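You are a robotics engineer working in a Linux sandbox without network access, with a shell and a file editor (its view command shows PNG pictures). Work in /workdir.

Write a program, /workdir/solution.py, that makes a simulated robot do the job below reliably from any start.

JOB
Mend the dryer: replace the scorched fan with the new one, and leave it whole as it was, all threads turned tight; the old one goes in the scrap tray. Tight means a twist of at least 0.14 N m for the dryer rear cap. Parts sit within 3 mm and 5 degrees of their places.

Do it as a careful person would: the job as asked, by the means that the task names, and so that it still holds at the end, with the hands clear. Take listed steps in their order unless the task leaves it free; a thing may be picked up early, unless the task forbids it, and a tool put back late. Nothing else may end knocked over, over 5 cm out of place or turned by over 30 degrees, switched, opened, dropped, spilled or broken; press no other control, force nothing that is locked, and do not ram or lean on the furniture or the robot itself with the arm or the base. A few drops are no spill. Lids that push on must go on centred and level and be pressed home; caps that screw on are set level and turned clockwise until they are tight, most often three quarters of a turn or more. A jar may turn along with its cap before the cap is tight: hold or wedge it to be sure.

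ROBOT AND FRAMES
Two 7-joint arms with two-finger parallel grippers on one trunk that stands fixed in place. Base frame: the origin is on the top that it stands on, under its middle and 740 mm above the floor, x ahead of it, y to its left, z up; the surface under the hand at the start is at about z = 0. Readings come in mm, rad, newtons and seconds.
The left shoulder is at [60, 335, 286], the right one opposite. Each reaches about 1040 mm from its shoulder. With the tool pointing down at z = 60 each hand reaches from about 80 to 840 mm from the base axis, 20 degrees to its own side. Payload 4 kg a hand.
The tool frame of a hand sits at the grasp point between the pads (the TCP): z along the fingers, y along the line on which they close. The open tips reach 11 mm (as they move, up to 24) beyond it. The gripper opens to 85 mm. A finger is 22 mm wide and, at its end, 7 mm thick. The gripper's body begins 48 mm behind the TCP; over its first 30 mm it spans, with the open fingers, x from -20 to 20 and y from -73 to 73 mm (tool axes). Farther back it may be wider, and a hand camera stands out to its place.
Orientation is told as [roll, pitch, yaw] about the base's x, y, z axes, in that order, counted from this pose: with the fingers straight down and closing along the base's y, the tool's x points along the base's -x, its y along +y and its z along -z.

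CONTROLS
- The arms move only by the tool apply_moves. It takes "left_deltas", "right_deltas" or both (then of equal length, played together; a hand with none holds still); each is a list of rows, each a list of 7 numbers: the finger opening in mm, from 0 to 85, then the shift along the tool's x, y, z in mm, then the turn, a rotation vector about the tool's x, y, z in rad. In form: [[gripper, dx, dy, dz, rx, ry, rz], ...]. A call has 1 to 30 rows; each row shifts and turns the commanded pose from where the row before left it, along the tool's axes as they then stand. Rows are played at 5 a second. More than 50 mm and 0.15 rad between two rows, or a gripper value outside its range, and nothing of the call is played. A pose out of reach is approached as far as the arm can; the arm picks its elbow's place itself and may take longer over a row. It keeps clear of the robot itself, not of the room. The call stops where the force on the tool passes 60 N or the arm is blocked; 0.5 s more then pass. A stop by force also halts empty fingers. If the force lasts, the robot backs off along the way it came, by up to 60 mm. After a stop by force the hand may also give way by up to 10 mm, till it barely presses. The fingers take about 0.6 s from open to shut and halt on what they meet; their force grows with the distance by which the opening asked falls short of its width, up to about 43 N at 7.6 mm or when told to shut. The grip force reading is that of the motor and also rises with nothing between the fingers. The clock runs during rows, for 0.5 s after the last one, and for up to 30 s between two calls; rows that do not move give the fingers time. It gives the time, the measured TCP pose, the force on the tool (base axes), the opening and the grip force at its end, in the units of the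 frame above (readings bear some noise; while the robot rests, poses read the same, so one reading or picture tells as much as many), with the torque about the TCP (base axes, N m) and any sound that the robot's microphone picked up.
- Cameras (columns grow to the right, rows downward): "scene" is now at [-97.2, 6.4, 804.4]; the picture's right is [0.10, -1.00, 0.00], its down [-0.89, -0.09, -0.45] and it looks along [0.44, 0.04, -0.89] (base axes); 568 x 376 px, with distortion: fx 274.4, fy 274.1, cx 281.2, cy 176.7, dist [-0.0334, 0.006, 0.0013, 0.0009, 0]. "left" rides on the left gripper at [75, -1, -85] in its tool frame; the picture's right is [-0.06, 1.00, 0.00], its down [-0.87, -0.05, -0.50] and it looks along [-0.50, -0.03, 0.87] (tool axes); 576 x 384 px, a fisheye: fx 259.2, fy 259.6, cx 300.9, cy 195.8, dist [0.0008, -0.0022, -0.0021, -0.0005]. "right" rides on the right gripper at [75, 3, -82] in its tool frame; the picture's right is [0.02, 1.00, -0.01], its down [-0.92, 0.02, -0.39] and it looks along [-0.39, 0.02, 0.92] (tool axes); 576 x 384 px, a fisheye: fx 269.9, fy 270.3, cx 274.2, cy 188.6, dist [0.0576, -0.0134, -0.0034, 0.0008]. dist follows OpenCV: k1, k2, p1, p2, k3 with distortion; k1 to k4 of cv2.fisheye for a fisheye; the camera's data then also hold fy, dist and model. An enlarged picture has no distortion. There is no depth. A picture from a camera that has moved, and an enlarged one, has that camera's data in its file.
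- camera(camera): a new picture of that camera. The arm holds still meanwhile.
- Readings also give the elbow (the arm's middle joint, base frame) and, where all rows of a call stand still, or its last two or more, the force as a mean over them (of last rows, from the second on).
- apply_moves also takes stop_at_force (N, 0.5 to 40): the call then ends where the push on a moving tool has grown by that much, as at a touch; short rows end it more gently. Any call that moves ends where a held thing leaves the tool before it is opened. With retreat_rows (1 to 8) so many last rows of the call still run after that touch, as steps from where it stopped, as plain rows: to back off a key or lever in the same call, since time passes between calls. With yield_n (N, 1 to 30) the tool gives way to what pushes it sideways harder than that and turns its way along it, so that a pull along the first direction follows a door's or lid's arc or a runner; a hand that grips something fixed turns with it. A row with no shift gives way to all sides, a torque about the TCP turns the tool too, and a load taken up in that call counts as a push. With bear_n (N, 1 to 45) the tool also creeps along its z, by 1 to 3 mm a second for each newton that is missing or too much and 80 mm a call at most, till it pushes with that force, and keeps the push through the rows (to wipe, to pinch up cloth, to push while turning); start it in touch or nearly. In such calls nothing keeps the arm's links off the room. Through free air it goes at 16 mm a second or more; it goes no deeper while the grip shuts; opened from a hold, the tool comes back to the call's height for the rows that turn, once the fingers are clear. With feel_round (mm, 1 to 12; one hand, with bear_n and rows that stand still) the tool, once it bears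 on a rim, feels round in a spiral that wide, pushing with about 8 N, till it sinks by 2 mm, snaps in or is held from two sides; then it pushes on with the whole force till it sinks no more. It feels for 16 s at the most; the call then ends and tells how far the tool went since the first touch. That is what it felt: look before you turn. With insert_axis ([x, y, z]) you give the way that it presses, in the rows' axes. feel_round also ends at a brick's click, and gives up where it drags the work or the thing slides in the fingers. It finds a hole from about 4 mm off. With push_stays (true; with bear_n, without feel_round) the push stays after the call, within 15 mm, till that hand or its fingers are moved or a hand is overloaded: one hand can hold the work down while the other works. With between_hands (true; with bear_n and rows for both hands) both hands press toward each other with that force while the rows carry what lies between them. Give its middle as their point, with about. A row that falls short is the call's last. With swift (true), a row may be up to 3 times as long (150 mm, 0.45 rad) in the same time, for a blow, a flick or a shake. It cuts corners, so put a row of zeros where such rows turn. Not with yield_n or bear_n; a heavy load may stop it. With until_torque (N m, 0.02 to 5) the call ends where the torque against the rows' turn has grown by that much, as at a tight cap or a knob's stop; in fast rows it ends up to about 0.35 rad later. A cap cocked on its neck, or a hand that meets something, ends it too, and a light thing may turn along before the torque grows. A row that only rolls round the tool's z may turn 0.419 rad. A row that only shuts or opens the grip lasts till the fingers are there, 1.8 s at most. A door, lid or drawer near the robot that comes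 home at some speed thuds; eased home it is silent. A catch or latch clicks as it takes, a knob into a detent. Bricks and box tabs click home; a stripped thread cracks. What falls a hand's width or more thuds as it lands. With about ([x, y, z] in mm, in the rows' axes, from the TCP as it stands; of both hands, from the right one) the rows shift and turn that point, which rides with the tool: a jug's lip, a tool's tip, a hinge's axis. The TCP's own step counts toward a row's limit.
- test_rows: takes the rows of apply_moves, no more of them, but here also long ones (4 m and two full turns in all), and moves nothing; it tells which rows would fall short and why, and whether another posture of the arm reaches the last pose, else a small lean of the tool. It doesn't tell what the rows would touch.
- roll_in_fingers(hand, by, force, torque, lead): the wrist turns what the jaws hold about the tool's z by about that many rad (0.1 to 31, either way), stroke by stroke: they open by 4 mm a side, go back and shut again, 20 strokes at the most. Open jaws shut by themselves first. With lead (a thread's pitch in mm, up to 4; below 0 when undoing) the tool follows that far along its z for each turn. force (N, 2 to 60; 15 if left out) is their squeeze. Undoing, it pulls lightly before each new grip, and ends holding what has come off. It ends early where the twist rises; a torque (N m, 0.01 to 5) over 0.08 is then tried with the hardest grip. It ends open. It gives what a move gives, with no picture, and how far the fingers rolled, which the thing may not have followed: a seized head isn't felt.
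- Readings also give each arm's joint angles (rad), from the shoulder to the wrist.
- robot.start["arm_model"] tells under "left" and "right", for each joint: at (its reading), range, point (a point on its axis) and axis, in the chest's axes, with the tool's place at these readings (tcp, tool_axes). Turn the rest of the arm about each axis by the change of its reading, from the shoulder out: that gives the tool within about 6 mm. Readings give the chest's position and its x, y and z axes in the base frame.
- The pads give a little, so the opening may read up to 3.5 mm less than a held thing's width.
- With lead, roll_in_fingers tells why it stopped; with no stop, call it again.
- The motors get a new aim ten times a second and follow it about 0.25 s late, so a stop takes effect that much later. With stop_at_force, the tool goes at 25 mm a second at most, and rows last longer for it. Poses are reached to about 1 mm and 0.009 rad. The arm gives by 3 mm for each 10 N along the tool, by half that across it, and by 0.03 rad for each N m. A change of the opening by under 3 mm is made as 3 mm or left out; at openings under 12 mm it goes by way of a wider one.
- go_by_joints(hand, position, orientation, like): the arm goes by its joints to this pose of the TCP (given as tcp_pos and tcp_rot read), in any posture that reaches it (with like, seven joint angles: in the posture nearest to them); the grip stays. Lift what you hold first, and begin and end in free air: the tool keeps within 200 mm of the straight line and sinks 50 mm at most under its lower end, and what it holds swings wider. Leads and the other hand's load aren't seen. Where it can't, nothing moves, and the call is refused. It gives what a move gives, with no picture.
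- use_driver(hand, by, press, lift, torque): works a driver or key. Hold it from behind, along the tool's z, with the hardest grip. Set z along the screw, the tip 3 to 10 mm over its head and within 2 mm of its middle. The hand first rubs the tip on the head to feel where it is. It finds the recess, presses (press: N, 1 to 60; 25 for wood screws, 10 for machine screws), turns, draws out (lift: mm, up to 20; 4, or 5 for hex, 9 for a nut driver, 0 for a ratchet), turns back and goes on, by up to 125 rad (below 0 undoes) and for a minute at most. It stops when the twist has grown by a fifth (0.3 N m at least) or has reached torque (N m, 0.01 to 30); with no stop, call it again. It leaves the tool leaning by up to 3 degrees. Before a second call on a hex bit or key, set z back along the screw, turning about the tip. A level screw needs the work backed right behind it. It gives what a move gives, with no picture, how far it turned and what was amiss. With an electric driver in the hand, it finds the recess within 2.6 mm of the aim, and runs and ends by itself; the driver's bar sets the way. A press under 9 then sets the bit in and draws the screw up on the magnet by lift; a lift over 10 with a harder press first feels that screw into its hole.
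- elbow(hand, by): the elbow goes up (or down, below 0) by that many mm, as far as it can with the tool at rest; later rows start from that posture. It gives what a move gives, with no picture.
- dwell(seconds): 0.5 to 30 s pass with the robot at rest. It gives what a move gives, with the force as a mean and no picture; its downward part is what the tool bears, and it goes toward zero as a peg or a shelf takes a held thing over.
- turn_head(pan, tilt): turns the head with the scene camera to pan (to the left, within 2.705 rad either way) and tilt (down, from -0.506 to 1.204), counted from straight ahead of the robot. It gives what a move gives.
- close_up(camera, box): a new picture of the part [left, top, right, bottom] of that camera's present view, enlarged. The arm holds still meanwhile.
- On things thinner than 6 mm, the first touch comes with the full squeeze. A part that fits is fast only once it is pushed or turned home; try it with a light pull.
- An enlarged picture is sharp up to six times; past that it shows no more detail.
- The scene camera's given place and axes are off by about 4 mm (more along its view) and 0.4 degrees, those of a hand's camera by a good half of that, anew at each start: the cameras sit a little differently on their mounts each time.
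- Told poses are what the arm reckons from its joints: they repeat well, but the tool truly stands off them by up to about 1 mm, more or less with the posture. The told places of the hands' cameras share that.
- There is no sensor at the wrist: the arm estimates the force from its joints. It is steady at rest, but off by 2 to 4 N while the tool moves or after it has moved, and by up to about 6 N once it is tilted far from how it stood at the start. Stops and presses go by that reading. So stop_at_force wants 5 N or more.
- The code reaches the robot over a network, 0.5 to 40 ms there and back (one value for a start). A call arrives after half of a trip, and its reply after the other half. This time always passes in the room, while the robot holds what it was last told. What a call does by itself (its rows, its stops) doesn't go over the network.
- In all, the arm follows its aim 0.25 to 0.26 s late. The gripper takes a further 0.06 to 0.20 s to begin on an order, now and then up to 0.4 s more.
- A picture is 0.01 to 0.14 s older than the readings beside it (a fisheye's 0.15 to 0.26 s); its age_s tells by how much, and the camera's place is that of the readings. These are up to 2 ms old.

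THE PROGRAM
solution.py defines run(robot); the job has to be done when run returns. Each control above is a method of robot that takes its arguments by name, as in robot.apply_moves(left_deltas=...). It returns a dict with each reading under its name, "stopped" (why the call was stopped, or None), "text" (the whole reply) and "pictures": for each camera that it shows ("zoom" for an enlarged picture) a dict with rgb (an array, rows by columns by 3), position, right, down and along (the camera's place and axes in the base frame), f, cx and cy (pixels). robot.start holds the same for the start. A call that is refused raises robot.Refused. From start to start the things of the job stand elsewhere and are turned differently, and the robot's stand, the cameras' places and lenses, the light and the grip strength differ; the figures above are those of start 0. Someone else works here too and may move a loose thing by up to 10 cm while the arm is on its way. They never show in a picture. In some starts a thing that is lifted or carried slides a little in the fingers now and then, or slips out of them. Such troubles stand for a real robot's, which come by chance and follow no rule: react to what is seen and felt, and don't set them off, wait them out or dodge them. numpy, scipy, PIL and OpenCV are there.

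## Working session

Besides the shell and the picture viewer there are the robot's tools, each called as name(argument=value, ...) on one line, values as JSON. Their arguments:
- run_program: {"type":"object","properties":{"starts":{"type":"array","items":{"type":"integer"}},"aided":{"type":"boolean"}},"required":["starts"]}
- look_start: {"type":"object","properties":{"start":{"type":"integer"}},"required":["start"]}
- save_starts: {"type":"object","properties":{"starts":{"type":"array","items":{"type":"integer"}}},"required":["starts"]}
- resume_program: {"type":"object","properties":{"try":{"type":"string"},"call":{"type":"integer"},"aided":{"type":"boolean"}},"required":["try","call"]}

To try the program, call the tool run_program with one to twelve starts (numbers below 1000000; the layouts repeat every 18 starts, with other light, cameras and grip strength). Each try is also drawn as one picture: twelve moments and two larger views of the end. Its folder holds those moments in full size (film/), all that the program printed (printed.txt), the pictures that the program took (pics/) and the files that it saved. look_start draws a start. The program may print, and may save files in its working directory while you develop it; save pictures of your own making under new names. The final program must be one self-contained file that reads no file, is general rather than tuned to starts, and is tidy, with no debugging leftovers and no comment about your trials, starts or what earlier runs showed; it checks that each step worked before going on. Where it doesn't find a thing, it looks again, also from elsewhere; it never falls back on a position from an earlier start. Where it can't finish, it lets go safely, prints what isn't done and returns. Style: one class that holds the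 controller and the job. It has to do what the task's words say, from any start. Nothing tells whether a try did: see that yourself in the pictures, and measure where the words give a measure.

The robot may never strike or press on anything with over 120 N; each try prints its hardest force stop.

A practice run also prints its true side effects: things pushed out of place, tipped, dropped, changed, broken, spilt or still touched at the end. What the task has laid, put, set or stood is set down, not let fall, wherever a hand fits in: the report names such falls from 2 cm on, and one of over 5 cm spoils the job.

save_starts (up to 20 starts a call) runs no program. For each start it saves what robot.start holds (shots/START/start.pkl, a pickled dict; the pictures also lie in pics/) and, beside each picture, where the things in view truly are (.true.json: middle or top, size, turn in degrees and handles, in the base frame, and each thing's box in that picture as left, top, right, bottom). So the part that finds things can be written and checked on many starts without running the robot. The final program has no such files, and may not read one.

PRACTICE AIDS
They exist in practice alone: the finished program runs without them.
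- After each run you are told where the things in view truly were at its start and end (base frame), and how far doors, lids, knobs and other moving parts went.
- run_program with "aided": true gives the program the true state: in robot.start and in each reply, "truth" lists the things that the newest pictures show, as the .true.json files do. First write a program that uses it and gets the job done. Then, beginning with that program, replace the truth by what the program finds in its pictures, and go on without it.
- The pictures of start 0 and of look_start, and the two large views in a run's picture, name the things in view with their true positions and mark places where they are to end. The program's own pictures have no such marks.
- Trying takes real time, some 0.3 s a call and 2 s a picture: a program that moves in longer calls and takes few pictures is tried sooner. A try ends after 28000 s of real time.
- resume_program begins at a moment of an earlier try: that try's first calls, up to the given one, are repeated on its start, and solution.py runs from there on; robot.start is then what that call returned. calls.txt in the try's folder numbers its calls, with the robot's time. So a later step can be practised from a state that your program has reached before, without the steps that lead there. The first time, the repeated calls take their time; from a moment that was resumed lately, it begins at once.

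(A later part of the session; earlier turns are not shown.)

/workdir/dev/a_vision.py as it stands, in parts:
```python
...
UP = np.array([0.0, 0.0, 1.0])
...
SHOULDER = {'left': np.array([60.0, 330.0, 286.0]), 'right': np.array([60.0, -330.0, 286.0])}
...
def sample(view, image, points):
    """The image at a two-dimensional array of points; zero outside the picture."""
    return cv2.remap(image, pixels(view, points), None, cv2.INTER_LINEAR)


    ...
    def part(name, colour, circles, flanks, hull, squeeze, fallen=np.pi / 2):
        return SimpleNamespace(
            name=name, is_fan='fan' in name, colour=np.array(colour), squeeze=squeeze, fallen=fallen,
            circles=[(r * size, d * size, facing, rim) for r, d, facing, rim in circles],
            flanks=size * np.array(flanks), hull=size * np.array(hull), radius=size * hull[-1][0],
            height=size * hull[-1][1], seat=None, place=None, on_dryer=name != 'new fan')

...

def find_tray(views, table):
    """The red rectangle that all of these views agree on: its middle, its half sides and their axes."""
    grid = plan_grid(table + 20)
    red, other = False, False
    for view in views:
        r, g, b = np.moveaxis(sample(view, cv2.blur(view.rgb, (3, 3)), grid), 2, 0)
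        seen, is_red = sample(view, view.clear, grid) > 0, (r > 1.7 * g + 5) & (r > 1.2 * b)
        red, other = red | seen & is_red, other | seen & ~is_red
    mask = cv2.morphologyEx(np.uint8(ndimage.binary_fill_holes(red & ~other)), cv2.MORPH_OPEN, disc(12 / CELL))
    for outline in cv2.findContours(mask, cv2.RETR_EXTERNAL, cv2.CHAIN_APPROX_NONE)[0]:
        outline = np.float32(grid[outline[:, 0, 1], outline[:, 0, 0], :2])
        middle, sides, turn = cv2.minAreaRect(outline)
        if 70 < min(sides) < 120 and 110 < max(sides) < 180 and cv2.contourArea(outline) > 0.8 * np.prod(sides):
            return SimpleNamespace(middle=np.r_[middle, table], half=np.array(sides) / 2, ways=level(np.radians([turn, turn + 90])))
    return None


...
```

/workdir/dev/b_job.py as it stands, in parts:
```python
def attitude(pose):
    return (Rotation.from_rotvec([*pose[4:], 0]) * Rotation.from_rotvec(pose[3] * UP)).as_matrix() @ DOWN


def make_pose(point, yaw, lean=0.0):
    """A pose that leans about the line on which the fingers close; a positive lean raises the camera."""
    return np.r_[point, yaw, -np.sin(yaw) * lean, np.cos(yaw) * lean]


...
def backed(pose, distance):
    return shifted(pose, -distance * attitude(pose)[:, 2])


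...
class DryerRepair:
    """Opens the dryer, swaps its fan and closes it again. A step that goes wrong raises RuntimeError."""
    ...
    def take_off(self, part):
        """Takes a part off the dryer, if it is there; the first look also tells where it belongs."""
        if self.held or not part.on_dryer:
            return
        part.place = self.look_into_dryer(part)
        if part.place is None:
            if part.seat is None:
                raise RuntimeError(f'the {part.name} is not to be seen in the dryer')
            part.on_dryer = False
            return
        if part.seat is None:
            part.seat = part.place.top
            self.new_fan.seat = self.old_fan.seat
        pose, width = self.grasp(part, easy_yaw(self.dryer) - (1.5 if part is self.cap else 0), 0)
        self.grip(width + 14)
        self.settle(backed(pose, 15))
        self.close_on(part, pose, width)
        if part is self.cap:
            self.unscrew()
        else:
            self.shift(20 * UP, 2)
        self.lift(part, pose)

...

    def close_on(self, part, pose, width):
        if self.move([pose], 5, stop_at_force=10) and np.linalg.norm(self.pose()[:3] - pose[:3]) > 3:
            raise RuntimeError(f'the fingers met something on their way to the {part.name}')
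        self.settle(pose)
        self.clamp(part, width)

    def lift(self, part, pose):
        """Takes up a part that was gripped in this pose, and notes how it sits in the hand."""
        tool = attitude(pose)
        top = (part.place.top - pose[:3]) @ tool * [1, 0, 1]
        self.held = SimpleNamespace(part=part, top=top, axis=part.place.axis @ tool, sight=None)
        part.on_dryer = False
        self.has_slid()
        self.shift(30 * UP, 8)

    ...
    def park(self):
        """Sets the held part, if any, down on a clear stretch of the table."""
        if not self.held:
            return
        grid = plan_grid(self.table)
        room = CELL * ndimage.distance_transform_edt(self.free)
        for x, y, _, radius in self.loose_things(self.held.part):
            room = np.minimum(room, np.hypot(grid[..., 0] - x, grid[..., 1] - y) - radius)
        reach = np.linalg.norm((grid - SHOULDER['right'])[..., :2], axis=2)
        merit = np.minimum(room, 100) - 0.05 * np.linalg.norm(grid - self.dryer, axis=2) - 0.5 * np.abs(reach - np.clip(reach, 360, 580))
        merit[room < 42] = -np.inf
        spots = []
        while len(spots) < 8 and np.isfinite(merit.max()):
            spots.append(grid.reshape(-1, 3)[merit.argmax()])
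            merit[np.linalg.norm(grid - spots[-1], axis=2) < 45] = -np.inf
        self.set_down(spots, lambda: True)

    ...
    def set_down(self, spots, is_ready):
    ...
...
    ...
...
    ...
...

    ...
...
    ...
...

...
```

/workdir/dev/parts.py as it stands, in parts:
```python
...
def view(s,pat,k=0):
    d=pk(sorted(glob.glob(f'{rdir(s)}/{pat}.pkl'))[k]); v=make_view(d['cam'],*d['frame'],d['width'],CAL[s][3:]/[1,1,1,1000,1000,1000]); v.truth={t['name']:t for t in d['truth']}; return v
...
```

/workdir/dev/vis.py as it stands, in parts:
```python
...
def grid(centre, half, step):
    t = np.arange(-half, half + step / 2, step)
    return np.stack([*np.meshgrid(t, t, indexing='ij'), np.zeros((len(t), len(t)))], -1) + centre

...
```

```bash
                          for (view, _), distance in zip(sights, ranges)])
        self.parts = self.cap, self.filter, self.old_fan, self.new_fan = make_parts(size)
        self.high = self.dryer[2] + 75

    def map_room(self):
        views = [trimmed(view, self.trim) for view in self.survey_views]
        cloud = np.vstack([relief(views[i + 1], [views[i], views[i + 2]]) for i in range(0, len(views), 3)])
        cloud = cloud[cloud[:, 2] > self.table + 38]
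        self.wall = find_wall(cloud)
        self.obstacles = np.vstack([robot_body(), np.insert(thin_out(cloud, 14), 3, 5, axis=1),
                                    rod(self.dryer * (1 - UP), self.dryer - 30 * UP, 38)])
        self.free = sum(sample(view, bare(view), plan_grid(self.table)) for view in views) >= 3
        self.tray = find_tray(views, self.table)
        if self.tray is None:
            self.locate_tray()

    def lookouts(self, near):
        """Views from above: first over the given point, then from ever farther round it."""
        spots = lattice([60, 200, 340, 480], np.arange(-400, 330, 180), [LOOKOUT]).reshape(-1, 3)
        for spot in [np.r_[near[:2], self.high], *sorted(spots, key=lambda spot: np.linalg.norm(spot - near))]:
            for turn in (0, 1.2, -1.2):
                pose = eased(make_pose(spot, easy_yaw(spot) + turn))
                if self.room([pose], 85) > 0.8 and self.can_follow(self.route(pose)):
                    self.travel(pose)
                    if not self.held:
                        self.grip(85)
                    yield self.look()
                    break

    def locate(self, part):
        """Finds a loose part, wherever and however it lies; returns the view that shows it."""
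        allowed = cv2.dilate(np.uint8(self.free), disc(60 / CELL))
        for view in self.lookouts(part.place.top if part.place else self.dryer):
            for spot in likely_spots(part, view, self.table, allowed):
                close = self.zoom(spot, 2 * part.radius + 70)
                place = fit_lying(part, [close], spot, self.table)
                if shows(close, part, place):
                    part.place = place
                    return close
        raise RuntimeError(f'the {part.name} is nowhere to be seen')

    def locate_tray(self):
        for view in self.lookouts(self.tray.middle if self.tray else self.dryer):
            if tray := find_tray([view], self.table):
                self.tray = tray
                return
        raise RuntimeError('the tray is nowhere to be seen')

    def tray_is_below(self):
        view, steps = self.look(), np.linspace(-0.85, 0.85, 20)
        floor = self.tray.middle + 15 * UP + lattice(steps, steps, [0])[:, :, 0, :2] * self.tray.half @ self.tray.ways
        seen = sample(view, view.clear, floor) > 0
        return is_red(sample(view, view.rgb, floor))[seen].sum() >= 0.9 * seen.sum()

    def look_into_dryer(self, part):
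        """The place of a part on the dryer's axis, or None if it is not there."""
        for turn in (0, 0.8):
            self.travel(make_pose(self.dryer + 40 * UP, easy_yaw(self.dryer) + turn))
            self.grip(85)
            depth = 0 if part is self.cap else 12 if part.is_fan else 6
            view = self.zoom(self.dryer - (depth + 5) * UP, 2 * part.radius + 35)
            seeds = self.dryer + np.outer(np.arange(-5, 12) - depth, UP)
            place = fit(part, [view], seeds, UP, 0.7 * UP, slack=0.7)
            if shows(view, part, place):
                return place
        return None

    # Planning

    def loose_things(self, but=None):
        """The tray's rim and the parts on the table, as balls."""
        balls = [[*middle(part, part.place), part.radius + 3] for part in self.parts
                 if part.place and not part.on_dryer and part is not but]
        if self.tray:
            corners = self.tray.middle + 23 * UP + np.array([(1, 1), (1, -1), (-1, -1), (-1, 1)]) * self.tray.half @ self.tray.ways
            balls += [ball for i in range(4) for ball in rod(corners[i - 1], corners[i], 2)]
        return np.reshape(balls, (-1, 4))

    def room(self, poses, opening, but=None):
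        """The least share, up to 1, of the wanted gaps that the hand keeps in these poses."""
        balls, boxes = np.vstack([self.obstacles, self.loose_things(but)]), hand_boxes(opening)
        centres = np.c_[boxes[:, :2].mean(1), np.zeros(len(boxes)), boxes[:, 3:5].mean(1)]
        halves, share = boxes[:, [1, 2, 4]] - centres, 1.0
        for pose in poses:
            tool = attitude(pose)
            local = (balls[:, :3] - pose[:3]) @ tool
            near = (np.hypot(local[:, 0], local[:, 1]) - balls[:, 3] < 130) & (local[:, 2] - balls[:, 3] < 35)
            outside = np.maximum(np.abs(local[near, None] - centres) - halves, 0)
            gaps = (np.linalg.norm(outside, axis=2) - balls[near, 3:]).min(0, initial=np.inf)
            for first, (normal, offset) in ((0, self.wall), (2, (UP, self.table - 15))):
                to_plane = (pose[:3] + centres @ tool.T) @ normal - offset - halves @ np.abs(normal @ tool)
                gaps[first:] = np.minimum(gaps, to_plane)[first:]
            share = min(share, (gaps / boxes[:, 5]).min())
        return share

    def route(self, goal):
        """The poses on the way to a goal: up over the dryer's height, across and down."""
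        start = self.pose()
        if np.abs(goal - start)[:2].max() < 6 and (np.abs(goal - start)[3:].max() < 0.1 or min(start[2], goal[2]) > self.high - 45):
            return [goal]
        count = 2 + int(max(np.linalg.norm((goal - start)[:2]) / 90, np.abs(goal - start)[3:].max() / 0.45))
        ways = [[eased(np.r_[pose[:2], max(pose[2], height), pose[3:]]) for pose in np.linspace(start, goal, count)]
                for height in (self.high, LOOKOUT)]
        return max(ways, key=lambda way: self.room([shifted(pose, -20 * UP) for pose in way], 85)) + [goal]

    def can_follow(self, poses):
        rows = make_rows([self.pose(), *poses], self.opening, 500, 2.5)
        return 'every row is in reach' in self.robot.test_rows(right_deltas=rows)['text']

    def approach(self, options, opening, part, stand_off):
        """Goes to the stand-off of the cheapest option that has room and is in reach; returns its tag.

        An option is (cost, poses, tag): the first pose is the goal, further ones must be possible too.
        """
        queue = [(cost, number, None, poses, tag) for number, (cost, poses, tag) in enumerate(options)]
        heapq.heapify(queue)
        while queue:
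            cost, number, room, poses, tag = heapq.heappop(queue)
            goal = stand_off(poses[0])
            if room is None:
                way = list(poses)
                for hover in map(stand_off, poses):
                    way += [hover, *np.linspace(hover, eased(np.r_[hover[:2], self.high, hover[3:]]), 6)[1:]]
                if within_reach(way) and (room := self.room(way, opening, part)) > 0.1:
                    heapq.heappush(queue, (cost + 3 * (1 - room) ** 2 + 0.5 * (1 - room), number, room, poses, tag))
            elif self.can_follow([*self.route(goal), poses[0]]):
                *way, _ = self.route(goal)
                self.move(way)
                if room < 1 and not self.held:
                    self.grip(opening)
                if self.move([goal], **({'stop_at_force': 15} if room < 0.7 else {})):
                    raise RuntimeError('the hand met something on its way down')
                return tag
        raise RuntimeError(f'there is no room for the hand with the {part.name}')

    # Moving

    def pose(self, hand='right'):
        """The measured pose, its yaw counted on through the last joint's range."""
        point = np.array(self.now[hand + '_tcp_pos'], float)
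        turn = Rotation.from_euler('xyz', self.now[hand + '_tcp_rot'])
        upright = turn.apply(UP)
        lean = unit(np.cross(UP, upright)) * np.arccos(min(1, upright[2]))
        yaw = (Rotation.from_rotvec(-lean) * turn).as_rotvec()[2]
        roll = self.now[hand + '_joint angles'][6] * (1 if hand == 'right' else -1)
        return np.r_[point, np.unwrap([easy_yaw(point, hand) + roll, yaw])[1], lean[:2]]

    def play(self, rows, hand='right', **options):
        """Plays rows; returns whether the touch or the twist that was asked for ended them."""
        for first in range(0, len(rows), 30):
            self.now = self.robot.apply_moves(**{hand + '_deltas': rows[first:first + 30]}, **options)
            self.heard += str(self.now.get('heard', ''))
            stopped = self.now['stopped'] or ''
            if self.held and ('left the tool' in stopped or self.now['right_grip_width'] < self.opening + 1):
                part, self.held = self.held.part, None
                part.place = SimpleNamespace(top=np.r_[self.pose()[:2], self.table], axis=UP)
                raise RuntimeError(f'the {part.name} slipped out of the fingers')
            if stopped and 'asked' not in stopped:
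                raise RuntimeError(stopped)
            if stopped:
                return True
        return False

    def move(self, poses, step=30, **options):
        return self.play(make_rows([self.pose(), *poses], self.opening, step, 0.12), **options)

    def shift(self, shift, step):
        self.move([shifted(self.pose(), shift)], step)

    def roll(self, angle, step, lead=0, **options):
        """Turns the upright hand clockwise, following a thread of this lead."""
        start = self.pose()
        goal = start - [0, 0, lead * angle / (2 * np.pi), angle, 0, 0]
        return self.play(make_rows([start, goal], self.opening, 30, step), **options)

    def rest(self, rows=1, **options):
        self.play([[self.opening, 0, 0, 0, 0, 0, 0]] * rows, **options)

    def bear(self, force, **options):
        self.rest(12, bear_n=force, **options)

    def settle(self, goal):
        """Moves to a pose and takes out what error is left."""
        for _ in range(4):
            error = np.abs(goal - self.pose())
            if error[:3].max() < 0.25 and error[3:].max() < 0.004:
                return
            self.move([goal], 15)
        if np.abs(goal - self.pose())[:3].max() > 2:
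            raise RuntimeError('the hand does not get to its place')

    def travel(self, goal):
        self.move(self.route(goal))

    def touch(self, depth, step=2):
        """Lowers the hand till it is stopped twice at the same height."""
        goal = shifted(self.pose(), -depth * UP)
        for _ in range(6):
            height = self.pose()[2]
            if not self.move([shifted(self.pose(), (goal[2] - height) * UP)], step, stop_at_force=6):
                break
            if height - self.pose()[2] < 1:
                return
        raise RuntimeError('the hand found nothing to rest on')

    def grip(self, opening):
        opening = float(np.clip(opening, 0, 85))
        if opening != self.opening:
            self.opening = opening
            self.rest(3)

    def clamp(self, part, width):
        self.grip(width - part.squeeze)
        if abs(self.now['right_grip_width'] - width) > 2.5:
            raise RuntimeError(f'the fingers missed the {part.name}')

    def let_go(self):
        self.grip(self.now['right_grip_width'] + 12)

    def withdraw(self):
        """Frees the fingers of whatever is not being carried, and backs away."""
        pose = self.pose()
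        if not self.held:
            self.let_go()
        if pose[2] < self.high - 10:
            self.move([eased(shifted(pose, 45 * UP) if self.held else backed(pose, 45))], 10)

    def stow_left_arm(self):
        """Swings the left arm round its shoulder, out of the right arm's way."""
        start, shoulder = self.pose('left'), SHOULDER['left'] * (1 - UP)
        bearing, reach = easy_yaw(start, 'left') + np.pi, np.linalg.norm(start[:2] - shoulder[:2])
        poses = [start]
        for share in np.linspace(0, 1, 7):
            angle = bearing + (2.1 - bearing) * share
            point = shoulder + (reach + (480 - reach) * share ** 2) * level(angle) + 430 * UP
            poses.append(make_pose(point, angle - np.pi + (start[3] - bearing + np.pi) * (1 - share / 2)))
        self.play(make_rows(poses, 85, 40, 0.14), 'left')


def run(robot):
    DryerRepair(robot).run()
E
python - <<'E'
s=open('/workdir/dev/a_vision.py').read()
s=s.replace('''def make_view(picture, tcp, tool, opening, trim):
    """A hand-camera picture, its place corrected by trim (shift and turn in the tool's axes)."""
    axes = np.stack([picture[key] for key in ('right', 'down', 'along')], 1)
''','''def trimmed(view, trim):
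    """The view with its camera's place corrected by a shift and a turn in the tool's axes."""
    turn = view.tool @ Rotation.from_rotvec(trim[3:]).as_matrix() @ view.tool.T
    return SimpleNamespace(**{**vars(view), 'origin': view.origin + view.tool @ trim[:3], 'axes': turn @ view.axes})


def make_view(picture, tcp, tool, opening, trim):
    """A hand-camera picture; clear marks the pixels that show neither the fingers nor the lens's rim."""
''').replace('''        origin=np.asarray(picture['position']) + tool @ trim[:3],
        axes=tool @ Rotation.from_rotvec(trim[3:]).as_matrix() @ tool.T @ axes,
''','''        origin=np.asarray(picture['position'], float),
        axes=np.stack([picture[key] for key in ('right', 'down', 'along')], 1),
''').replace('''np.ones((17, 17), np.uint8))
    return view''','''np.ones((17, 17), np.uint8))
    return trimmed(view, trim)''')
open('/workdir/dev/a_vision.py','w').write(s)
E
cat > dev/c_debug.py <<'E'


# ---- development logging ----
import pickle, traceback, time as _time, sys as _sys
_log = open('log.txt', 'w', buffering=1)
_N = {'cap': 'dryer rear cap', 'filter': 'dryer filter', 'old fan': 'scorched fan', 'new fan': 'new fan'}
_S = SimpleNamespace(n=0, job=None, truth={}, depth=0)
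def _r(a, n=1): return np.round(np.asarray(a, float), n).tolist()
def _w(*a): print(' ' * _S.depth, *a, file=_log)
def _who():
    return '/'.join(f.name for f in traceback.extract_stack()[-9:-2] if hasattr(DryerRepair, f.name) and f.name not in ('play', 'move', 'run', 'attempt'))[-40:]
def _err(part, place):
    t = _S.truth.get(_N[part.name])
    return '' if t is None or place is None else f"ERR {_r(middle(part, place) - t['centre'])} tilt {np.degrees(np.arccos(np.clip(place.axis[2],-1,1))):.0f}/{t.get('tilt')}"
class _Robot:
    def __init__(s, robot): s.r = robot; s.start = robot.start; s.Refused = robot.Refused
    def __getattr__(s, name):
        def call(**k):
            r = getattr(s.r, name)(**k)
            if r.get('truth'): _S.truth = {t['name']: t for t in r['truth'] if 'centre' in t}
            if 'right_tcp_pos' in r:
                p = np.array(r['right_tcp_pos']); R = Rotation.from_euler('xyz', r['right_tcp_rot']).as_matrix() @ DOWN
                w = unit((p - HAND * R[:, 2] - SHOULDER['right']) * (1 - UP)); e = np.cross(w, r['right_elbow'] - SHOULDER['right'])[2]
                h = ''; j = _S.job
                if j and j.held and _N[j.held.part.name] in _S.truth:
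                    t = _S.truth[_N[j.held.part.name]]; h = f"held-err {_r(middle(j.held.part, j.held) - (t['centre'] - p) @ R)}"
                _w(f"{r['time']:.0f} {_who()}", r['right_tcp_pos'], 'F', r['right_wrist_force'], 'Tz', r['right_torque'][2], 'g', r['right_grip_width'], r['right_grasp_force'], 'q', _r(r['right_joint angles'][4:]), f'e{e:.0f}',
                   {a: b for a, b in k.items() if 'deltas' not in a} or '', 'STOP ' + r['stopped'][11:75] if r['stopped'] else '', 'HEARD ' + str(r['heard']) if r.get('heard') else '', 'SHORT' if any('reach' in x for x in r) else '', h)
            elif name == 'test_rows' and 'every row' not in r['text']: _w('test fails', _who(), r['text'][:150].replace('\n', ' '))
            return r
        return call
_view_of = DryerRepair.view_of
def _view(self, picture):
    v = _view_of(self, picture); v.n = _S.n
    pickle.dump(dict(cam=picture, frame=(v.tcp, v.tool), width=self.now['right_grip_width'], trim=self.trim, truth=list(_S.truth.values()), size=getattr(self, 'cap', None) and self.cap.radius / 28.6), open(f'{_S.n:03d}.pkl', 'wb')); _S.n += 1
    return v
DryerRepair.view_of = _view
_shows = shows
def shows(view, part, place):
    ok = _shows(view, part, place); (h,), (c,) = support(part, [view], place.top[None], place.axis[None], 0.5)
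    _w('SEE', view.n, part.name, ok, f'{h / max(c, 25):.2f} share {place.share:.2f} colour', has_colour(part, view, place), _r(place.top), _r(place.axis, 2), f'foot {place.top[2] - drop(part, place.axis):.1f}', _err(part, place)); return ok
def _wrap(name, after=None):
    f = getattr(DryerRepair, name)
    def g(self, *a, **k):
        _w('>', name, *[x.name if hasattr(x, 'name') else x for x in a if hasattr(x, 'name') or isinstance(x, str)]); _S.depth += 1; t = _time.process_time()
        try:
            out = f(self, *a, **k)
            if after: _w('<', name, after(self, out), f'{_time.process_time() - t:.1f}s')
            return out
        except RuntimeError as e:
            if not hasattr(e, 'told'): e.told = 1; _w('TROUBLE', e)
            raise
        finally: _S.depth -= 1
    setattr(DryerRepair, name, g)
for _n in ('attempt', 'take_off', 'pick', 'park', 'locate', 'screw_on', 'unscrew'): _wrap(_n)
_wrap('measure_dryer', lambda s, o: (_r(s.dryer), _r(s.trim, 4), round(s.cap.radius / 28.6, 3), _S.truth.get('dryer rear cap')))
def _map(s, o):
    pickle.dump(dict(obstacles=s.obstacles, free=s.free, wall=s.wall, tray=s.tray, dryer=s.dryer), open('map.pkl', 'wb'))
    return round(np.degrees(np.arctan2(-s.wall[0][1], -s.wall[0][0]))), int(s.wall[1]), _r(s.tray.middle), len(s.obstacles), s.table
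_wrap('map_room', _map)
_wrap('approach', lambda s, o: (_r(o, 2), 'room', round(s.room([s.pose()], s.now['right_grip_width']), 2)))
_wrap('has_slid', lambda s, o: (o, _r(s.held.top), _r(s.held.axis, 3), 'fit', _r((_S.fit.top - s.pose()[:3]) @ attitude(s.pose())), _r(_S.fit.axis @ attitude(s.pose()), 3), round(_S.fit.share, 2), _S.n - 1))
_fit = fit
def fit(*a, **k):
    _S.fit = _fit(*a, **k); return _S.fit
def run(robot):
    _S.job = DryerRepair(_Robot(robot)); t = _time.process_time()
    try: _S.job.run()
    except Exception: print(traceback.format_exc()[-1200:])
    _w('cpu', _time.process_time() - t)
E
cat > dev/mk.sh <<'E'
#!/bin/sh
cd /workdir && cat dev/a_vision.py dev/b_job.py "$@" > solution.py && python -c "import ast;ast.parse(open('solution.py').read())"
E
chmod +x dev/mk.sh; dev/mk.sh dev/c_debug.py; wc solution.py; df -h /workdir | tail -1
```

```text
 1113  6862 57149 solution.py
/dev/vda        252G  3.6G   78G   5% /
```

run_program(starts=[1], aided=true)

```text
start 1: the program ran to its end; ended at 261 s after 197 calls; force stops 0; side effects: mend fan old is still touched; picture: runs/021_start1/film.png
truly, at the start (base frame, mm): new fan middle [147.0, 246.0, 9.0], turned 141.0 degrees; dryer rear cap middle [196.0, 113.0, 172.0], turned -141.0 degrees; scrap tray top [121.0, -192.0, 3.0], turned -93.0 degrees; dryer repair leaflet middle [423.0, 322.0, 136.0], turned -90.0 degrees; comb nozzle box middle [470.0, -283.0, 48.0], turned -101.0 degrees
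truly, at the end (base frame, mm): new fan middle [147.0, 246.0, 9.0], turned 141.0 degrees; dryer rear cap middle [38.0, 170.0, 20.0], turned 161.0 degrees; scorched fan middle [122.0, -194.0, 58.0], turned -49.0 degrees; scrap tray top [121.0, -192.0, 3.0], turned -93.0 degrees; scrap tray middle [121.0, -192.0, 12.0], turned -93.0 degrees; comb nozzle box middle [470.0, -283.0, 48.0], turned -101.0 degrees; diffuser nozzle box middle [471.0, -408.0, 37.0], turned -50.0 degrees
Traceback (most recent call last):
  File "solution.py", line 1111, in run
    try: _S.job.run()
         ~~~~~~~~~~^^
  File "solution.py", line 467, in run
    if not self.attempt(name, step):
           ~~~~~~~~~~~~^^^^^^^^^^^^
  File "solution.py", line 1090, in g
    out = f(self, *a, **k)
  File "solution.py", line 479, in attempt
    step()
    ~~~~^^
  File "solution.py", line 506, in scrap
    self.set_down([self.tray.middle + 4 * UP], self.tray_is_below)
    ~~~~~~~~~~~~~^^^^^^^^^^^^^^^^^^^^^^^^^^^^^^^^^^^^^^^^^^^^^^^^^
  File "solution.py", line 733, in set_down
    if not is_ready():
           ~~~~~~~~^^
  File "solution.py", line 855, in tray_is_below
    return is_red(sample(view, view.rgb, floor))[seen].sum() >= 0.9 * seen.sum()
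           ^^^^^^
NameError: name 'is_red' is not defined
```

```bash
cd /workdir && python - <<'E'
s=open('/workdir/dev/a_vision.py').read()
s=s.replace('''def find_tray(''','''def is_red(image):
    r, g, b = np.moveaxis(image, 2, 0)
    return (r > 1.7 * g + 5) & (r > 1.2 * b)


def find_tray(''').replace('''        r, g, b = np.moveaxis(sample(view, cv2.blur(view.rgb, (3, 3)), grid), 2, 0)
        seen, is_red = sample(view, view.clear, grid) > 0, (r > 1.7 * g + 5) & (r > 1.2 * b)
        red, other = red | seen & is_red, other | seen & ~is_red
''','''        seen, here = sample(view, view.clear, grid) > 0, is_red(sample(view, cv2.blur(view.rgb, (3, 3)), grid))
        red, other = red | seen & here, other | seen & ~here
''')
open('/workdir/dev/a_vision.py','w').write(s)
E
dev/mk.sh dev/c_debug.py; grep -v "rest \[" runs/021_start1/log.txt | grep -v "unscrew/" | sed -n '14,200p' | sed 's/, /,/g' | cut -c1-190
```

```text
  34 get_ready/survey [180.1,-110.0,380.0] F [1.5,0.2,0.6] Tz -0.17 g 85.2 0.2 q [-0.0,1.5,0.5] e2     
  36 get_ready/survey [179.5,-49.7,380.2] F [0.3,-0.5,0.7] Tz -0.12 g 85.2 0.0 q [0.0,1.5,0.4] e-4     
  > measure_dryer
   42 get_ready/measure_dryer [197.0,114.0,301.0] F [0.8,-1.2,0.8] Tz -0.27 g 85.2 0.1 q [0.1,1.4,1.5] e-36     
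   44 get_ready/measure_dryer [197.2,113.1,216.2] F [1.3,-0.5,1.6] Tz -0.17 g 85.2 0.1 q [0.1,1.1,1.4] e-42     
   48 get_ready/measure_dryer [197.0,113.4,215.7] F [1.6,-0.3,-0.1] Tz -0.11 g 85.2 0.0 q [-0.1,1.1,0.1] e8     
   53 get_ready/measure_dryer [196.9,113.3,216.2] F [0.1,-0.1,1.0] Tz -0.16 g 85.2 0.1 q [-0.2,1.1,-1.4] e56     
   55 get_ready/measure_dryer [196.8,113.9,301.9] F [1.1,0.0,0.8] Tz -0.06 g 85.2 0.1 q [-0.2,1.4,-1.4] e47     
   61 get_ready/measure_dryer/settle [195.8,113.1,227.0] F [0.9,0.6,1.8] Tz -0.12 g 13.6 0.1 q [-0.1,1.1,0.1] e10     
   62 get_ready/measure_dryer/settle [197.4,113.7,228.3] F [0.8,-0.1,0.6] Tz -0.22 g 13.6 0.1 q [-0.1,1.1,0.1] e10     
   63 get_ready/measure_dryer/settle [195.3,113.2,227.7] F [1.3,-0.5,0.5] Tz -0.12 g 13.6 0.0 q [-0.1,1.1,0.1] e10     
   64 get_ready/measure_dryer/settle [197.0,113.2,227.6] F [1.2,-1.0,1.1] Tz -0.14 g 13.6 0.1 q [-0.1,1.1,0.1] e10     
   67 get_ready/measure_dryer/touch [197.0,113.1,217.6] F [0.2,-0.3,3.2] Tz -0.1 g 13.6 0.0 q [-0.1,1.1,0.1] e10 {'stop_at_force': 6} STOP row 13 (right hand): the force on the tool changed 
   68 get_ready/measure_dryer/touch [197.0,113.1,217.6] F [0.1,-0.8,3.2] Tz -0.06 g 13.6 0.1 q [-0.1,1.1,0.1] e10 {'stop_at_force': 6} STOP row 4 (right hand): the force on the tool changed 
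   69 get_ready/measure_dryer/shift [196.7,112.7,237.9] F [1.4,-0.7,-0.9] Tz -0.03 g 13.6 0.0 q [-0.1,1.2,0.1] e9     
   < measure_dryer ([196.3,113.3,193.2],[0.1677,1.1907,-1.3715,0.0005,0.0009,-0.0002],np.float64(1.011),{'name': 'dryer rear cap','centre': [196.0,113.0,172.0],'size': [59.0,59.0,43.0],'yaw'
  > map_room
   < map_room (-4,-570,[120.2,-192.4,-4.0],2111,-4.0) 4.9s
 > attempt take off the cap
  > take_off cap
   74 ay_aside/take_off/look_into_dryer/travel [195.8,113.6,232.6] F [0.9,-0.4,1.6] Tz -0.13 g 13.6 0.0 q [-0.1,1.2,0.1] e9     
   SEE 18 cap True 0.95 share 0.85 colour True [196.3,113.3,193.7] [0.0,0.0,1.0] foot 151.4 ERR [0.3,0.3,0.6] tilt 0/0
   81 lay_aside/take_off/settle [196.3,113.9,197.2] F [1.5,-0.7,1.5] Tz -0.15 g 72.4 0.0 q [-0.2,1.1,-1.3] e55     
   82 lay_aside/take_off/settle [196.8,113.4,197.0] F [0.9,-0.6,1.4] Tz -0.16 g 72.4 0.0 q [-0.2,1.1,-1.3] e55     
   82 lay_aside/take_off/settle [196.6,113.2,198.4] F [0.7,0.4,1.1] Tz -0.2 g 72.4 0.1 q [-0.2,1.1,-1.3] e55     
   83 lay_aside/take_off/settle [196.0,113.1,196.7] F [1.0,-0.4,1.5] Tz -0.19 g 72.4 0.1 q [-0.2,1.1,-1.3] e55     
   84 lay_aside/take_off/close_on [196.2,113.0,181.6] F [0.7,-0.3,1.6] Tz -0.12 g 72.4 0.0 q [-0.3,1.0,-1.3] e56 {'stop_at_force': 10}    
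   85 lay_aside/take_off/close_on/settle [197.0,113.6,182.6] F [0.6,-0.5,-0.1] Tz -0.12 g 72.4 0.0 q [-0.2,1.0,-1.3] e56     
   86 lay_aside/take_off/close_on/settle [195.3,113.8,182.6] F [1.6,-0.9,0.8] Tz -0.02 g 72.4 0.0 q [-0.2,1.0,-1.3] e55     
   86 lay_aside/take_off/close_on/settle [197.1,113.7,182.8] F [0.4,-0.6,1.2] Tz -0.11 g 72.4 0.0 q [-0.2,1.0,-1.3] e55     
   87 lay_aside/take_off/close_on/settle [195.9,113.0,181.7] F [0.6,-0.3,1.9] Tz -0.08 g 72.4 0.0 q [-0.2,1.0,-1.3] e56     
   > unscrew
   > has_slid
    < has_slid (True,[0.9,-0.3,-10.1],[-0.01,-0.0,-1.0],'fit',[1.0,-0.1,-10.6],[-0.01,-0.002,-1.0],np.float64(0.88),19) 0.4s
   171 lay_aside/take_off/lift/shift [195.6,112.7,226.8] F [0.1,-0.1,-1.1] Tz -0.19 g 58.0 27.2 q [0.1,1.1,1.4] e-42     held-err [0.4,-0.3,0.3]
  > park
   > has_slid
    < has_slid (False,[0.9,-0.3,-10.1],[-0.01,-0.0,-1.0],'fit',[0.7,0.2,-10.4],[-0.013,-0.0,-1.0],np.float64(0.88),20) 0.4s
   > approach cap
    175 park/set_down/approach [38.9,170.5,268.3] F [1.2,-1.4,-0.8] Tz -0.24 g 58.0 26.4 q [0.1,1.3,0.9] e-42     held-err [0.1,-0.2,-0.2]
    177 park/set_down/approach [39.0,168.8,68.2] F [0.0,0.0,0.2] Tz -0.11 g 58.0 26.5 q [0.2,0.8,0.8] e-46     held-err [0.1,0.0,-0.1]
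    < approach ([38.6,169.67,28.48,-0.53,0.0,0.0],'room',1.0) 0.1s
   182 lay_aside/park/set_down/touch [38.8,169.9,31.3] F [1.0,-0.8,2.4] Tz -0.05 g 58.0 27.0 q [0.2,0.7,0.8] e-46 {'stop_at_force': 6} STOP row 21 (right hand): the force on the tool changed
   183 lay_aside/park/set_down/touch [38.8,170.0,31.3] F [1.0,-0.4,2.2] Tz -0.12 g 58.0 26.4 q [0.2,0.7,0.8] e-46 {'stop_at_force': 6} STOP row 3 (right hand): the force on the tool changed 
   186 lay_aside/park/set_down/withdraw [38.8,169.1,76.5] F [0.6,-0.8,-1.3] Tz -0.06 g 70.0 0.0 q [0.2,0.8,0.8] e-48     
 > attempt take off the filter
  > take_off filter
   190 ay_aside/take_off/look_into_dryer/travel [197.2,113.5,232.5] F [1.4,0.0,0.9] Tz -0.17 g 70.0 0.1 q [-0.0,1.2,0.0] e-3     
   SEE 21 filter True 0.98 share 0.86 colour True [196.3,113.3,185.4] [0.0,0.0,1.0] foot 155.9 ERR [0.3,0.3,-0.3] tilt 0/0
   195 lay_aside/take_off/settle [195.7,113.5,200.1] F [1.0,-1.0,2.3] Tz -0.09 g 62.1 0.1 q [-0.0,1.1,0.0] e-0     
   196 lay_aside/take_off/settle [195.7,113.1,200.1] F [1.5,-0.5,2.6] Tz -0.16 g 62.1 0.0 q [-0.0,1.1,0.0] e-0     
   197 lay_aside/take_off/settle [197.0,113.4,200.0] F [1.0,-1.1,1.8] Tz -0.12 g 62.1 0.1 q [-0.0,1.1,0.0] e-1     
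   197 lay_aside/take_off/settle [197.3,113.4,200.2] F [1.2,-1.2,0.4] Tz -0.06 g 62.1 0.1 q [-0.0,1.1,0.0] e-0     
   199 lay_aside/take_off/close_on [195.5,113.4,184.9] F [1.8,-0.7,1.8] Tz -0.18 g 62.1 0.0 q [-0.0,1.0,0.0] e-0 {'stop_at_force': 10}    
   200 lay_aside/take_off/close_on/settle [196.5,113.4,184.8] F [0.3,-1.1,1.5] Tz -0.04 g 62.1 0.1 q [-0.0,1.0,0.0] e-1     
   200 lay_aside/take_off/close_on/settle [196.6,113.5,184.8] F [1.2,-0.6,0.7] Tz -0.07 g 62.1 0.0 q [-0.0,1.0,0.0] e-1     
   201 lay_aside/take_off/close_on/settle [195.8,112.6,185.5] F [0.9,0.2,0.5] Tz -0.06 g 62.1 0.1 q [-0.0,1.0,0.0] e-1     
   202 lay_aside/take_off/close_on/settle [196.4,113.5,184.7] F [0.5,-0.3,0.5] Tz -0.12 g 62.1 0.1 q [-0.0,1.0,0.0] e-1     
   206 lay_aside/take_off/shift [196.9,113.9,205.0] F [0.8,0.1,-1.0] Tz -0.02 g 47.9 18.9 q [-0.0,1.1,0.0] e-1     
   > has_slid
    < has_slid (False,[0.0,0.0,-0.5],[0.0,0.0,-1.0],'fit',[0.3,-0.1,-1.2],[-0.004,-0.0,-1.0],np.float64(0.86),22) 0.3s
   208 lay_aside/take_off/lift/shift [196.6,113.6,235.0] F [0.5,-0.7,-0.3] Tz -0.17 g 47.9 19.2 q [-0.0,1.2,0.0] e-2     held-err [0.7,0.4,1.3]
  > park
   > has_slid
    < has_slid (False,[0.0,0.0,-0.5],[0.0,0.0,-1.0],'fit',[0.8,-0.1,-1.6],[-0.001,0.0,-1.0],np.float64(0.86),23) 0.3s
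   > approach filter
    214 park/set_down/approach [397.8,-17.1,268.5] F [1.1,-1.6,-1.1] Tz -0.13 g 47.9 18.7 q [-0.2,1.3,-1.4] e57     held-err [0.6,-0.5,0.8]
    216 park/set_down/approach [396.8,-17.0,65.0] F [0.6,-0.8,1.3] Tz -0.19 g 47.9 19.0 q [-0.4,0.7,-1.2] e73     held-err [0.6,-0.6,1.3]
    < approach ([397.5,-17.5,25.07,-3.99,-0.0,-0.0],'room',np.float64(0.85)) 0.2s
   221 lay_aside/park/set_down/touch [397.3,-17.2,27.4] F [1.2,-0.8,1.5] Tz -0.06 g 47.9 19.1 q [-0.5,0.6,-1.2] e70 {'stop_at_force': 6} STOP row 22 (right hand): the force on the tool chang
   222 lay_aside/park/set_down/touch [397.3,-17.1,27.4] F [1.1,-0.4,1.3] Tz -0.09 g 47.9 18.7 q [-0.5,0.6,-1.2] e70 {'stop_at_force': 6} STOP row 3 (right hand): the force on the tool change
   225 lay_aside/park/set_down/withdraw [397.1,-16.5,72.4] F [-0.1,-1.4,-0.5] Tz -0.16 g 60.4 0.0 q [-0.4,0.8,-1.2] e71     
 > attempt put the scorched fan in the tray
  > take_off old fan
   232 scrap/take_off/look_into_dryer/travel [197.0,113.8,233.9] F [0.0,-1.2,1.0] Tz -0.09 g 60.4 0.1 q [-0.0,1.2,0.0] e-6     
   SEE 24 old fan True 0.88 share 0.81 colour True [196.3,113.3,180.6] [0.0,0.0,1.0] foot 161.0 ERR [0.3,0.3,-0.2] tilt 0/0
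   237 scrap/take_off/settle [196.0,113.1,211.1] F [0.8,-0.6,1.6] Tz -0.07 g 28.1 0.2 q [-0.0,1.1,0.0] e-2     
   238 scrap/take_off/settle [197.2,114.0,211.3] F [-0.1,-1.2,1.5] Tz -0.11 g 28.1 0.1 q [-0.0,1.1,0.0] e-2     
   238 scrap/take_off/settle [196.1,112.9,212.0] F [-0.1,-0.3,1.5] Tz -0.02 g 28.1 0.0 q [-0.0,1.1,0.0] e-2     
   239 scrap/take_off/settle [196.4,113.5,210.7] F [1.3,-0.3,1.9] Tz -0.16 g 28.1 0.1 q [-0.0,1.1,0.0] e-2     
   240 scrap/take_off/close_on [195.7,112.8,196.8] F [0.9,-1.3,2.5] Tz -0.03 g 28.1 0.2 q [-0.0,1.0,0.0] e-3 {'stop_at_force': 10}    
   241 scrap/take_off/close_on/settle [197.1,114.0,196.6] F [0.8,-1.4,-0.5] Tz -0.17 g 28.1 0.0 q [-0.0,1.1,0.0] e-2     
   242 scrap/take_off/close_on/settle [197.1,113.9,196.6] F [1.9,-0.4,2.0] Tz -0.15 g 28.1 1.1 q [-0.0,1.1,0.0] e-3     
   242 scrap/take_off/close_on/settle [195.9,112.4,196.7] F [2.6,1.2,2.2] Tz -0.11 g 28.1 0.4 q [-0.0,1.1,0.0] e-3     
   243 scrap/take_off/close_on/settle [195.8,112.6,196.7] F [0.8,-1.9,3.0] Tz -0.15 g 28.1 0.8 q [-0.0,1.1,0.0] e-2     
   247 scrap/take_off/shift [196.2,114.0,215.7] F [0.7,-1.5,-2.5] Tz -0.21 g 13.3 49.4 q [-0.0,1.1,0.0] e-3   HEARD pop  
   > has_slid
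    < has_slid (False,[0.0,0.0,15.7],[0.0,0.0,-1.0],'fit',[-1.2,0.1,18.7],[-0.057,0.0,-0.998],np.float64(0.79),25) 0.3s
   250 scrap/take_off/lift/shift [195.6,113.7,245.6] F [0.0,-0.9,-1.2] Tz -0.13 g 13.3 49.2 q [-0.0,1.2,0.0] e-4     held-err [0.8,0.4,-1.0]
  253 scrap/locate_tray/lookouts/travel [118.8,-192.1,268.1] F [0.6,1.2,-0.3] Tz -0.01 g 13.3 48.5 q [0.0,1.2,-0.0] e-15     held-err [-0.3,-0.1,-0.5]
  > has_slid
   < has_slid (False,[0.0,0.0,15.7],[0.0,0.0,-1.0],'fit',[-1.5,-0.1,18.5],[-0.058,-0.0,-0.998],np.float64(0.83),27) 0.3s
  > approach old fan
   258 scrap/set_down/approach [116.8,-181.3,268.8] F [0.8,-2.0,0.9] Tz 0.06 g 13.3 49.5 q [0.2,1.5,0.3] e-10     held-err [0.5,-0.0,-1.0]
   260 scrap/set_down/approach [117.0,-182.1,80.3] F [1.7,-1.2,0.4] Tz -0.17 g 13.3 48.5 q [0.3,0.8,0.1] e-24     held-err [0.9,0.1,-0.7]
   < approach ([116.79,-181.06,40.64,-1.19,-0.49,-0.19],'room',1.0) 0.1s
 cpu 12.994371547
```

```bash
cd /workdir && cat > dev/p15.py <<'E'
def run(robot):
    j=DryerRepair(robot); j.move([make_pose([300,-100,300],-2.3)])
    def seq(name,rows):
        p0=j.pose()[:3]; R=attitude(j.pose()); o=[]
        for r in rows:
            j.play(r); o.append((j.pose()[:3]-p0)@R)
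        print(name); [print(' '.join(f'{x:.1f}' for x in c)) for c in np.array(o).T]
    Z=[85,0,0,0,0,0,0]
    seq('still',[[Z]]*6)
    seq('x .1',[[[85,.1,0,0,0,0,0]]]*24)
    seq('x +-.1',[[[85,-.1,0,0,0,0,0]],[[85,.1,0,0,0,0,0]]]*10)
    seq('x +-1',[[[85,-1,0,0,0,0,0]],[[85,1,0,0,0,0,0]]]*10)
    seq('x +-1 rest',[[[85,-1,0,0,0,0,0],Z,Z,Z],[[85,1,0,0,0,0,0],Z,Z,Z]]*10)
    seq('z .5',[[[85,0,0,.5,0,0,0]]]*20)
    seq('there and back',[[[85,0,0,3,0,0,0],[85,0,0,-3,0,0,0]]]*16)
E
dev/mk.sh dev/p15.py
```

```text
(no output)
```

run_program(starts=[1], aided=true)

```text
start 1: the program ran to its end; ended at 112 s after 127 calls; force stops 0; side effects: none; picture: runs/022_start1/film.png
truly, at the start (base frame, mm): new fan middle [147.0, 246.0, 9.0], turned 141.0 degrees; dryer rear cap middle [196.0, 113.0, 172.0], turned -141.0 degrees; scrap tray top [121.0, -192.0, 3.0], turned -93.0 degrees; dryer repair leaflet middle [423.0, 322.0, 136.0], turned -90.0 degrees; comb nozzle box middle [470.0, -283.0, 48.0], turned -101.0 degrees
truly, at the end (base frame, mm): new fan middle [147.0, 246.0, 9.0], turned 141.0 degrees; dryer rear cap middle [196.0, 113.0, 172.0], turned -141.0 degrees; scrap tray top [121.0, -192.0, 3.0], turned -93.0 degrees; dryer repair leaflet middle [423.0, 322.0, 136.0], turned -90.0 degrees; comb nozzle box middle [470.0, -283.0, 48.0], turned -101.0 degrees; scrap tray middle [121.0, -192.0, 12.0], turned -93.0 degrees; diffuser nozzle box middle [471.0, -408.0, 37.0], turned -50.0 degrees
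still
0.3 0.3 0.2 0.3 0.3 0.2
0.2 0.2 0.1 0.2 0.2 0.1
0.1 0.1 0.1 0.1 0.1 0.1
x .1
0.0 0.0 0.1 0.9 0.4 0.4 0.4 0.4 0.4 1.6 1.4 1.4 1.4 1.4 1.4 1.4 1.4 1.4 1.4 2.1 2.0 2.0 2.0 2.0
0.0 0.0 0.1 0.1 0.0 0.0 0.0 0.0 0.0 0.1 0.1 0.1 0.1 0.1 0.1 0.1 0.1 0.1 0.1 0.0 0.1 0.1 0.1 0.1
0.0 0.0 -0.0 0.1 -0.0 -0.0 -0.0 -0.0 -0.0 -0.0 -0.0 -0.0 -0.0 -0.0 -0.0 -0.0 -0.0 -0.0 -0.0 -0.0 -0.1 -0.1 -0.1 -0.1
x +-.1
0.0 0.0 0.0 0.0 0.0 0.0 0.0 0.0 0.0 0.0 0.0 0.0 0.0 0.0 0.0 0.0 0.0 0.0 0.0 0.0
0.0 0.0 0.0 0.0 0.0 0.0 0.0 0.0 0.0 0.0 0.0 0.0 0.0 0.0 0.0 0.0 0.0 0.0 0.0 0.0
0.0 0.0 0.0 0.0 0.0 0.0 0.0 0.0 0.0 0.0 0.0 0.0 0.0 0.0 0.0 0.0 0.0 0.0 0.0 0.0
x +-1
0.0 0.0 0.0 0.0 0.0 0.0 0.0 0.0 0.0 0.0 0.0 0.0 0.0 0.0 0.0 0.0 0.0 0.0 0.0 0.0
0.0 0.0 0.0 0.0 0.0 0.0 0.0 0.0 0.0 0.0 0.0 0.0 0.0 0.0 0.0 0.0 0.0 0.0 0.0 0.0
0.0 0.0 0.0 0.0 0.0 0.0 0.0 0.0 0.0 0.0 0.0 0.0 0.0 0.0 0.0 0.0 0.0 0.0 0.0 0.0
x +-1 rest
0.0 0.0 0.0 0.0 0.0 0.0 0.0 0.0 0.0 0.0 0.0 0.0 0.0 0.0 0.0 0.0 0.0 0.0 0.0 0.0
0.0 0.0 0.0 0.0 0.0 0.0 0.0 0.0 0.0 0.0 0.0 0.0 0.0 0.0 0.0 0.0 0.0 0.0 0.0 0.0
0.0 0.0 0.0 0.0 0.0 0.0 0.0 0.0 0.0 0.0 0.0 0.0 0.0 0.0 0.0 0.0 0.0 0.0 0.0 0.0
z .5
0.0 1.3 1.2 1.1 1.1 1.3 1.3 1.1 1.2 1.1 1.2 1.1 1.3 1.1 1.1 1.1 1.1 1.3 1.3 1.4
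0.0 0.1 0.1 -0.0 -0.1 -0.1 -0.1 0.1 -0.0 -0.1 -0.1 0.1 0.1 0.1 0.1 0.1 0.1 0.1 0.1 0.1
0.0 1.0 0.8 2.0 1.9 3.2 3.1 4.1 4.0 5.1 5.0 6.1 6.1 7.0 7.0 8.0 7.9 9.2 9.2 10.3
there and back
-0.4 -0.5 -1.1 -1.0 -0.9 -0.8 -0.6 -1.3 -1.0 -0.6 -0.5 -1.0 -0.8 -0.7 -0.6 -0.2
-0.0 -0.2 -0.2 -0.1 -0.1 -0.1 -0.2 -0.2 -0.2 -0.2 -0.2 -0.3 -0.3 -0.3 -0.2 -0.2
0.0 -0.9 -0.6 -0.3 -0.5 -0.6 -0.3 -0.7 -0.6 -0.4 -0.2 -0.6 -0.4 -0.1 -0.5 -0.6
```

```bash
cd /workdir && cat > dev/ed.py <<'E'
def edit(f,*pairs):
    f='/workdir/dev/'+f; s=open(f).read()
    for a,b in zip(pairs[::2],pairs[1::2]):
        if isinstance(a,tuple):
            i=s.index(a[0]); j=s.index(a[1],i+1); s=s[:i]+b+s[j:]
        else:
            assert s.count(a)==1,(s.count(a),a); s=s.replace(a,b)
    open(f,'w').write(s)
E
cat > /tmp/e.py <<'E'
from ed import edit
edit('b_job.py',
('    def settle','    def travel'),'''    def settle(self, goal):
        """Moves to a pose closely. The joints stick over short steps, so each correction takes a run-up."""
        self.move([goal], 15)
        for _ in range(6):
            error = goal - self.pose()
            if (np.abs(error) < [0.45, 0.45, 0.8, 0.02, 0.007, 0.007]).all():
                return
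            self.move([backed(goal - 0.4 * error, 3), goal - 0.4 * error])
        if np.abs(goal - self.pose())[:3].max() > 2:
            raise RuntimeError('the hand does not get to its place')

''',
('    def close_on','    def lift'),'''    def close_on(self, part, pose, width):
        """Brings the open fingers round a part and grips it; returns the pose in which they did."""
        self.move([pose], 4, stop_at_force=12)
        if np.linalg.norm(self.pose()[:3] - pose[:3]) > 3:
            raise RuntimeError(f'the fingers met something on their way to the {part.name}')
        self.clamp(part, width)
        return self.pose()

''',
'''        self.close_on(part, pose, width)
        if part is self.cap''','''        pose = self.close_on(part, pose, width)
        if part is self.cap''',
'''        self.close_on(part, pose, width)
        self.lift(part, pose)''','''        self.lift(part, self.close_on(part, pose, width))''',
"self.set_down([self.tray.middle + 4 * UP], self.tray_is_below)",
'''along = self.tray.ways[self.tray.half.argmax()]
        self.set_down([self.tray.middle + 4 * UP + offset * along for offset in (0, -22, 22)], self.tray_is_below)''',
('        reach = np.linalg.norm((grid','        merit[room'),'''        reach = np.linalg.norm((grid - SHOULDER['right'])[..., :2], axis=2)
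        tall = self.obstacles[self.obstacles[:, 2] > 70]
        distance, nearest = cKDTree(tall[:, :2]).query(grid[..., :2])
        elbow_room = np.minimum(distance - tall[nearest, 3], grid @ self.wall[0] - self.wall[1])
        merit = np.minimum(room, 80) + 0.5 * np.minimum(elbow_room, 180) - 0.5 * np.abs(reach - np.clip(reach, 340, 520))
''')
E
PYTHONPATH=dev python /tmp/e.py; dev/mk.sh dev/c_debug.py
cat > dev/lg.sh <<'E'
#!/bin/sh
# lg.sh run-dir pattern before after
grep -v "rest \[.*e-\?[0-9]* *\(held-err.*\)\?$" $1/log.txt | grep -B${3:-0} -A${4:-0} -E "$2" | sed -e 's/, /,/g' -e 's/np.float64//g' -e 's/(right hand): the//' -e 's/  */ /g' | cut -c1-${5:-170}
E
chmod +x dev/lg.sh
```

```text
(no output)
```

run_program(starts=[1,0], aided=true)

```text
start 1: the program ran to its end; ended at 696 s after 500 calls; force stops 0; side effects: none; picture: runs/023_start1/film.png
truly, at the start (base frame, mm): new fan middle [147.0, 246.0, 9.0], turned 141.0 degrees; dryer rear cap middle [196.0, 113.0, 172.0], turned -141.0 degrees; scrap tray top [121.0, -192.0, 3.0], turned -93.0 degrees; dryer repair leaflet middle [423.0, 322.0, 136.0], turned -90.0 degrees; comb nozzle box middle [470.0, -283.0, 48.0], turned -101.0 degrees
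truly, at the end (base frame, mm): new fan middle [196.0, 113.0, 171.0], turned -166.0 degrees; dryer rear cap middle [196.0, 113.0, 170.0], turned 60.0 degrees; scorched fan middle [121.0, -222.0, 13.0], turned -64.0 degrees; scrap tray top [121.0, -192.0, 3.0], turned -93.0 degrees; scrap tray middle [121.0, -192.0, 12.0], turned -93.0 degrees
Trying to press on the new fan: the new fan has slid in the fingers.
Trying to screw the cap on tight: the cap has slid in the fingers.
The dryer is mended.

start 0: the program ran to its end; ended at 600 s after 764 calls; force stops 0; side effects: none; picture: runs/023_start0/film.png
truly, at the start (base frame, mm): new fan middle [89.0, 195.0, 10.0], turned 41.0 degrees; dryer rear cap middle [190.0, 160.0, 169.0], turned -154.0 degrees; scrap tray top [96.0, -143.0, 4.0], turned -101.0 degrees; dryer repair leaflet middle [406.0, 378.0, 131.0], turned -89.0 degrees
truly, at the end (base frame, mm): new fan middle [190.0, 160.0, 168.0], turned -84.0 degrees; dryer rear cap middle [190.0, 160.0, 167.0], turned -83.0 degrees; scorched fan middle [91.0, -168.0, 13.0], turned -103.0 degrees; scrap tray top [96.0, -143.0, 4.0], turned -101.0 degrees; scrap tray middle [96.0, -143.0, 13.0], turned -101.0 degrees; comb nozzle box middle [386.0, -278.0, 37.0], turned 151.0 degrees; diffuser nozzle box middle [383.0, -425.0, 75.0], turned -63.0 degrees
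Trying to press on the new fan: there is no room for the hand with the new fan.
Trying to screw the cap on tight: there is no room for the hand with the cap.
Trying to screw the cap on tight: there is no room for the hand with the cap.
The dryer is mended.
```

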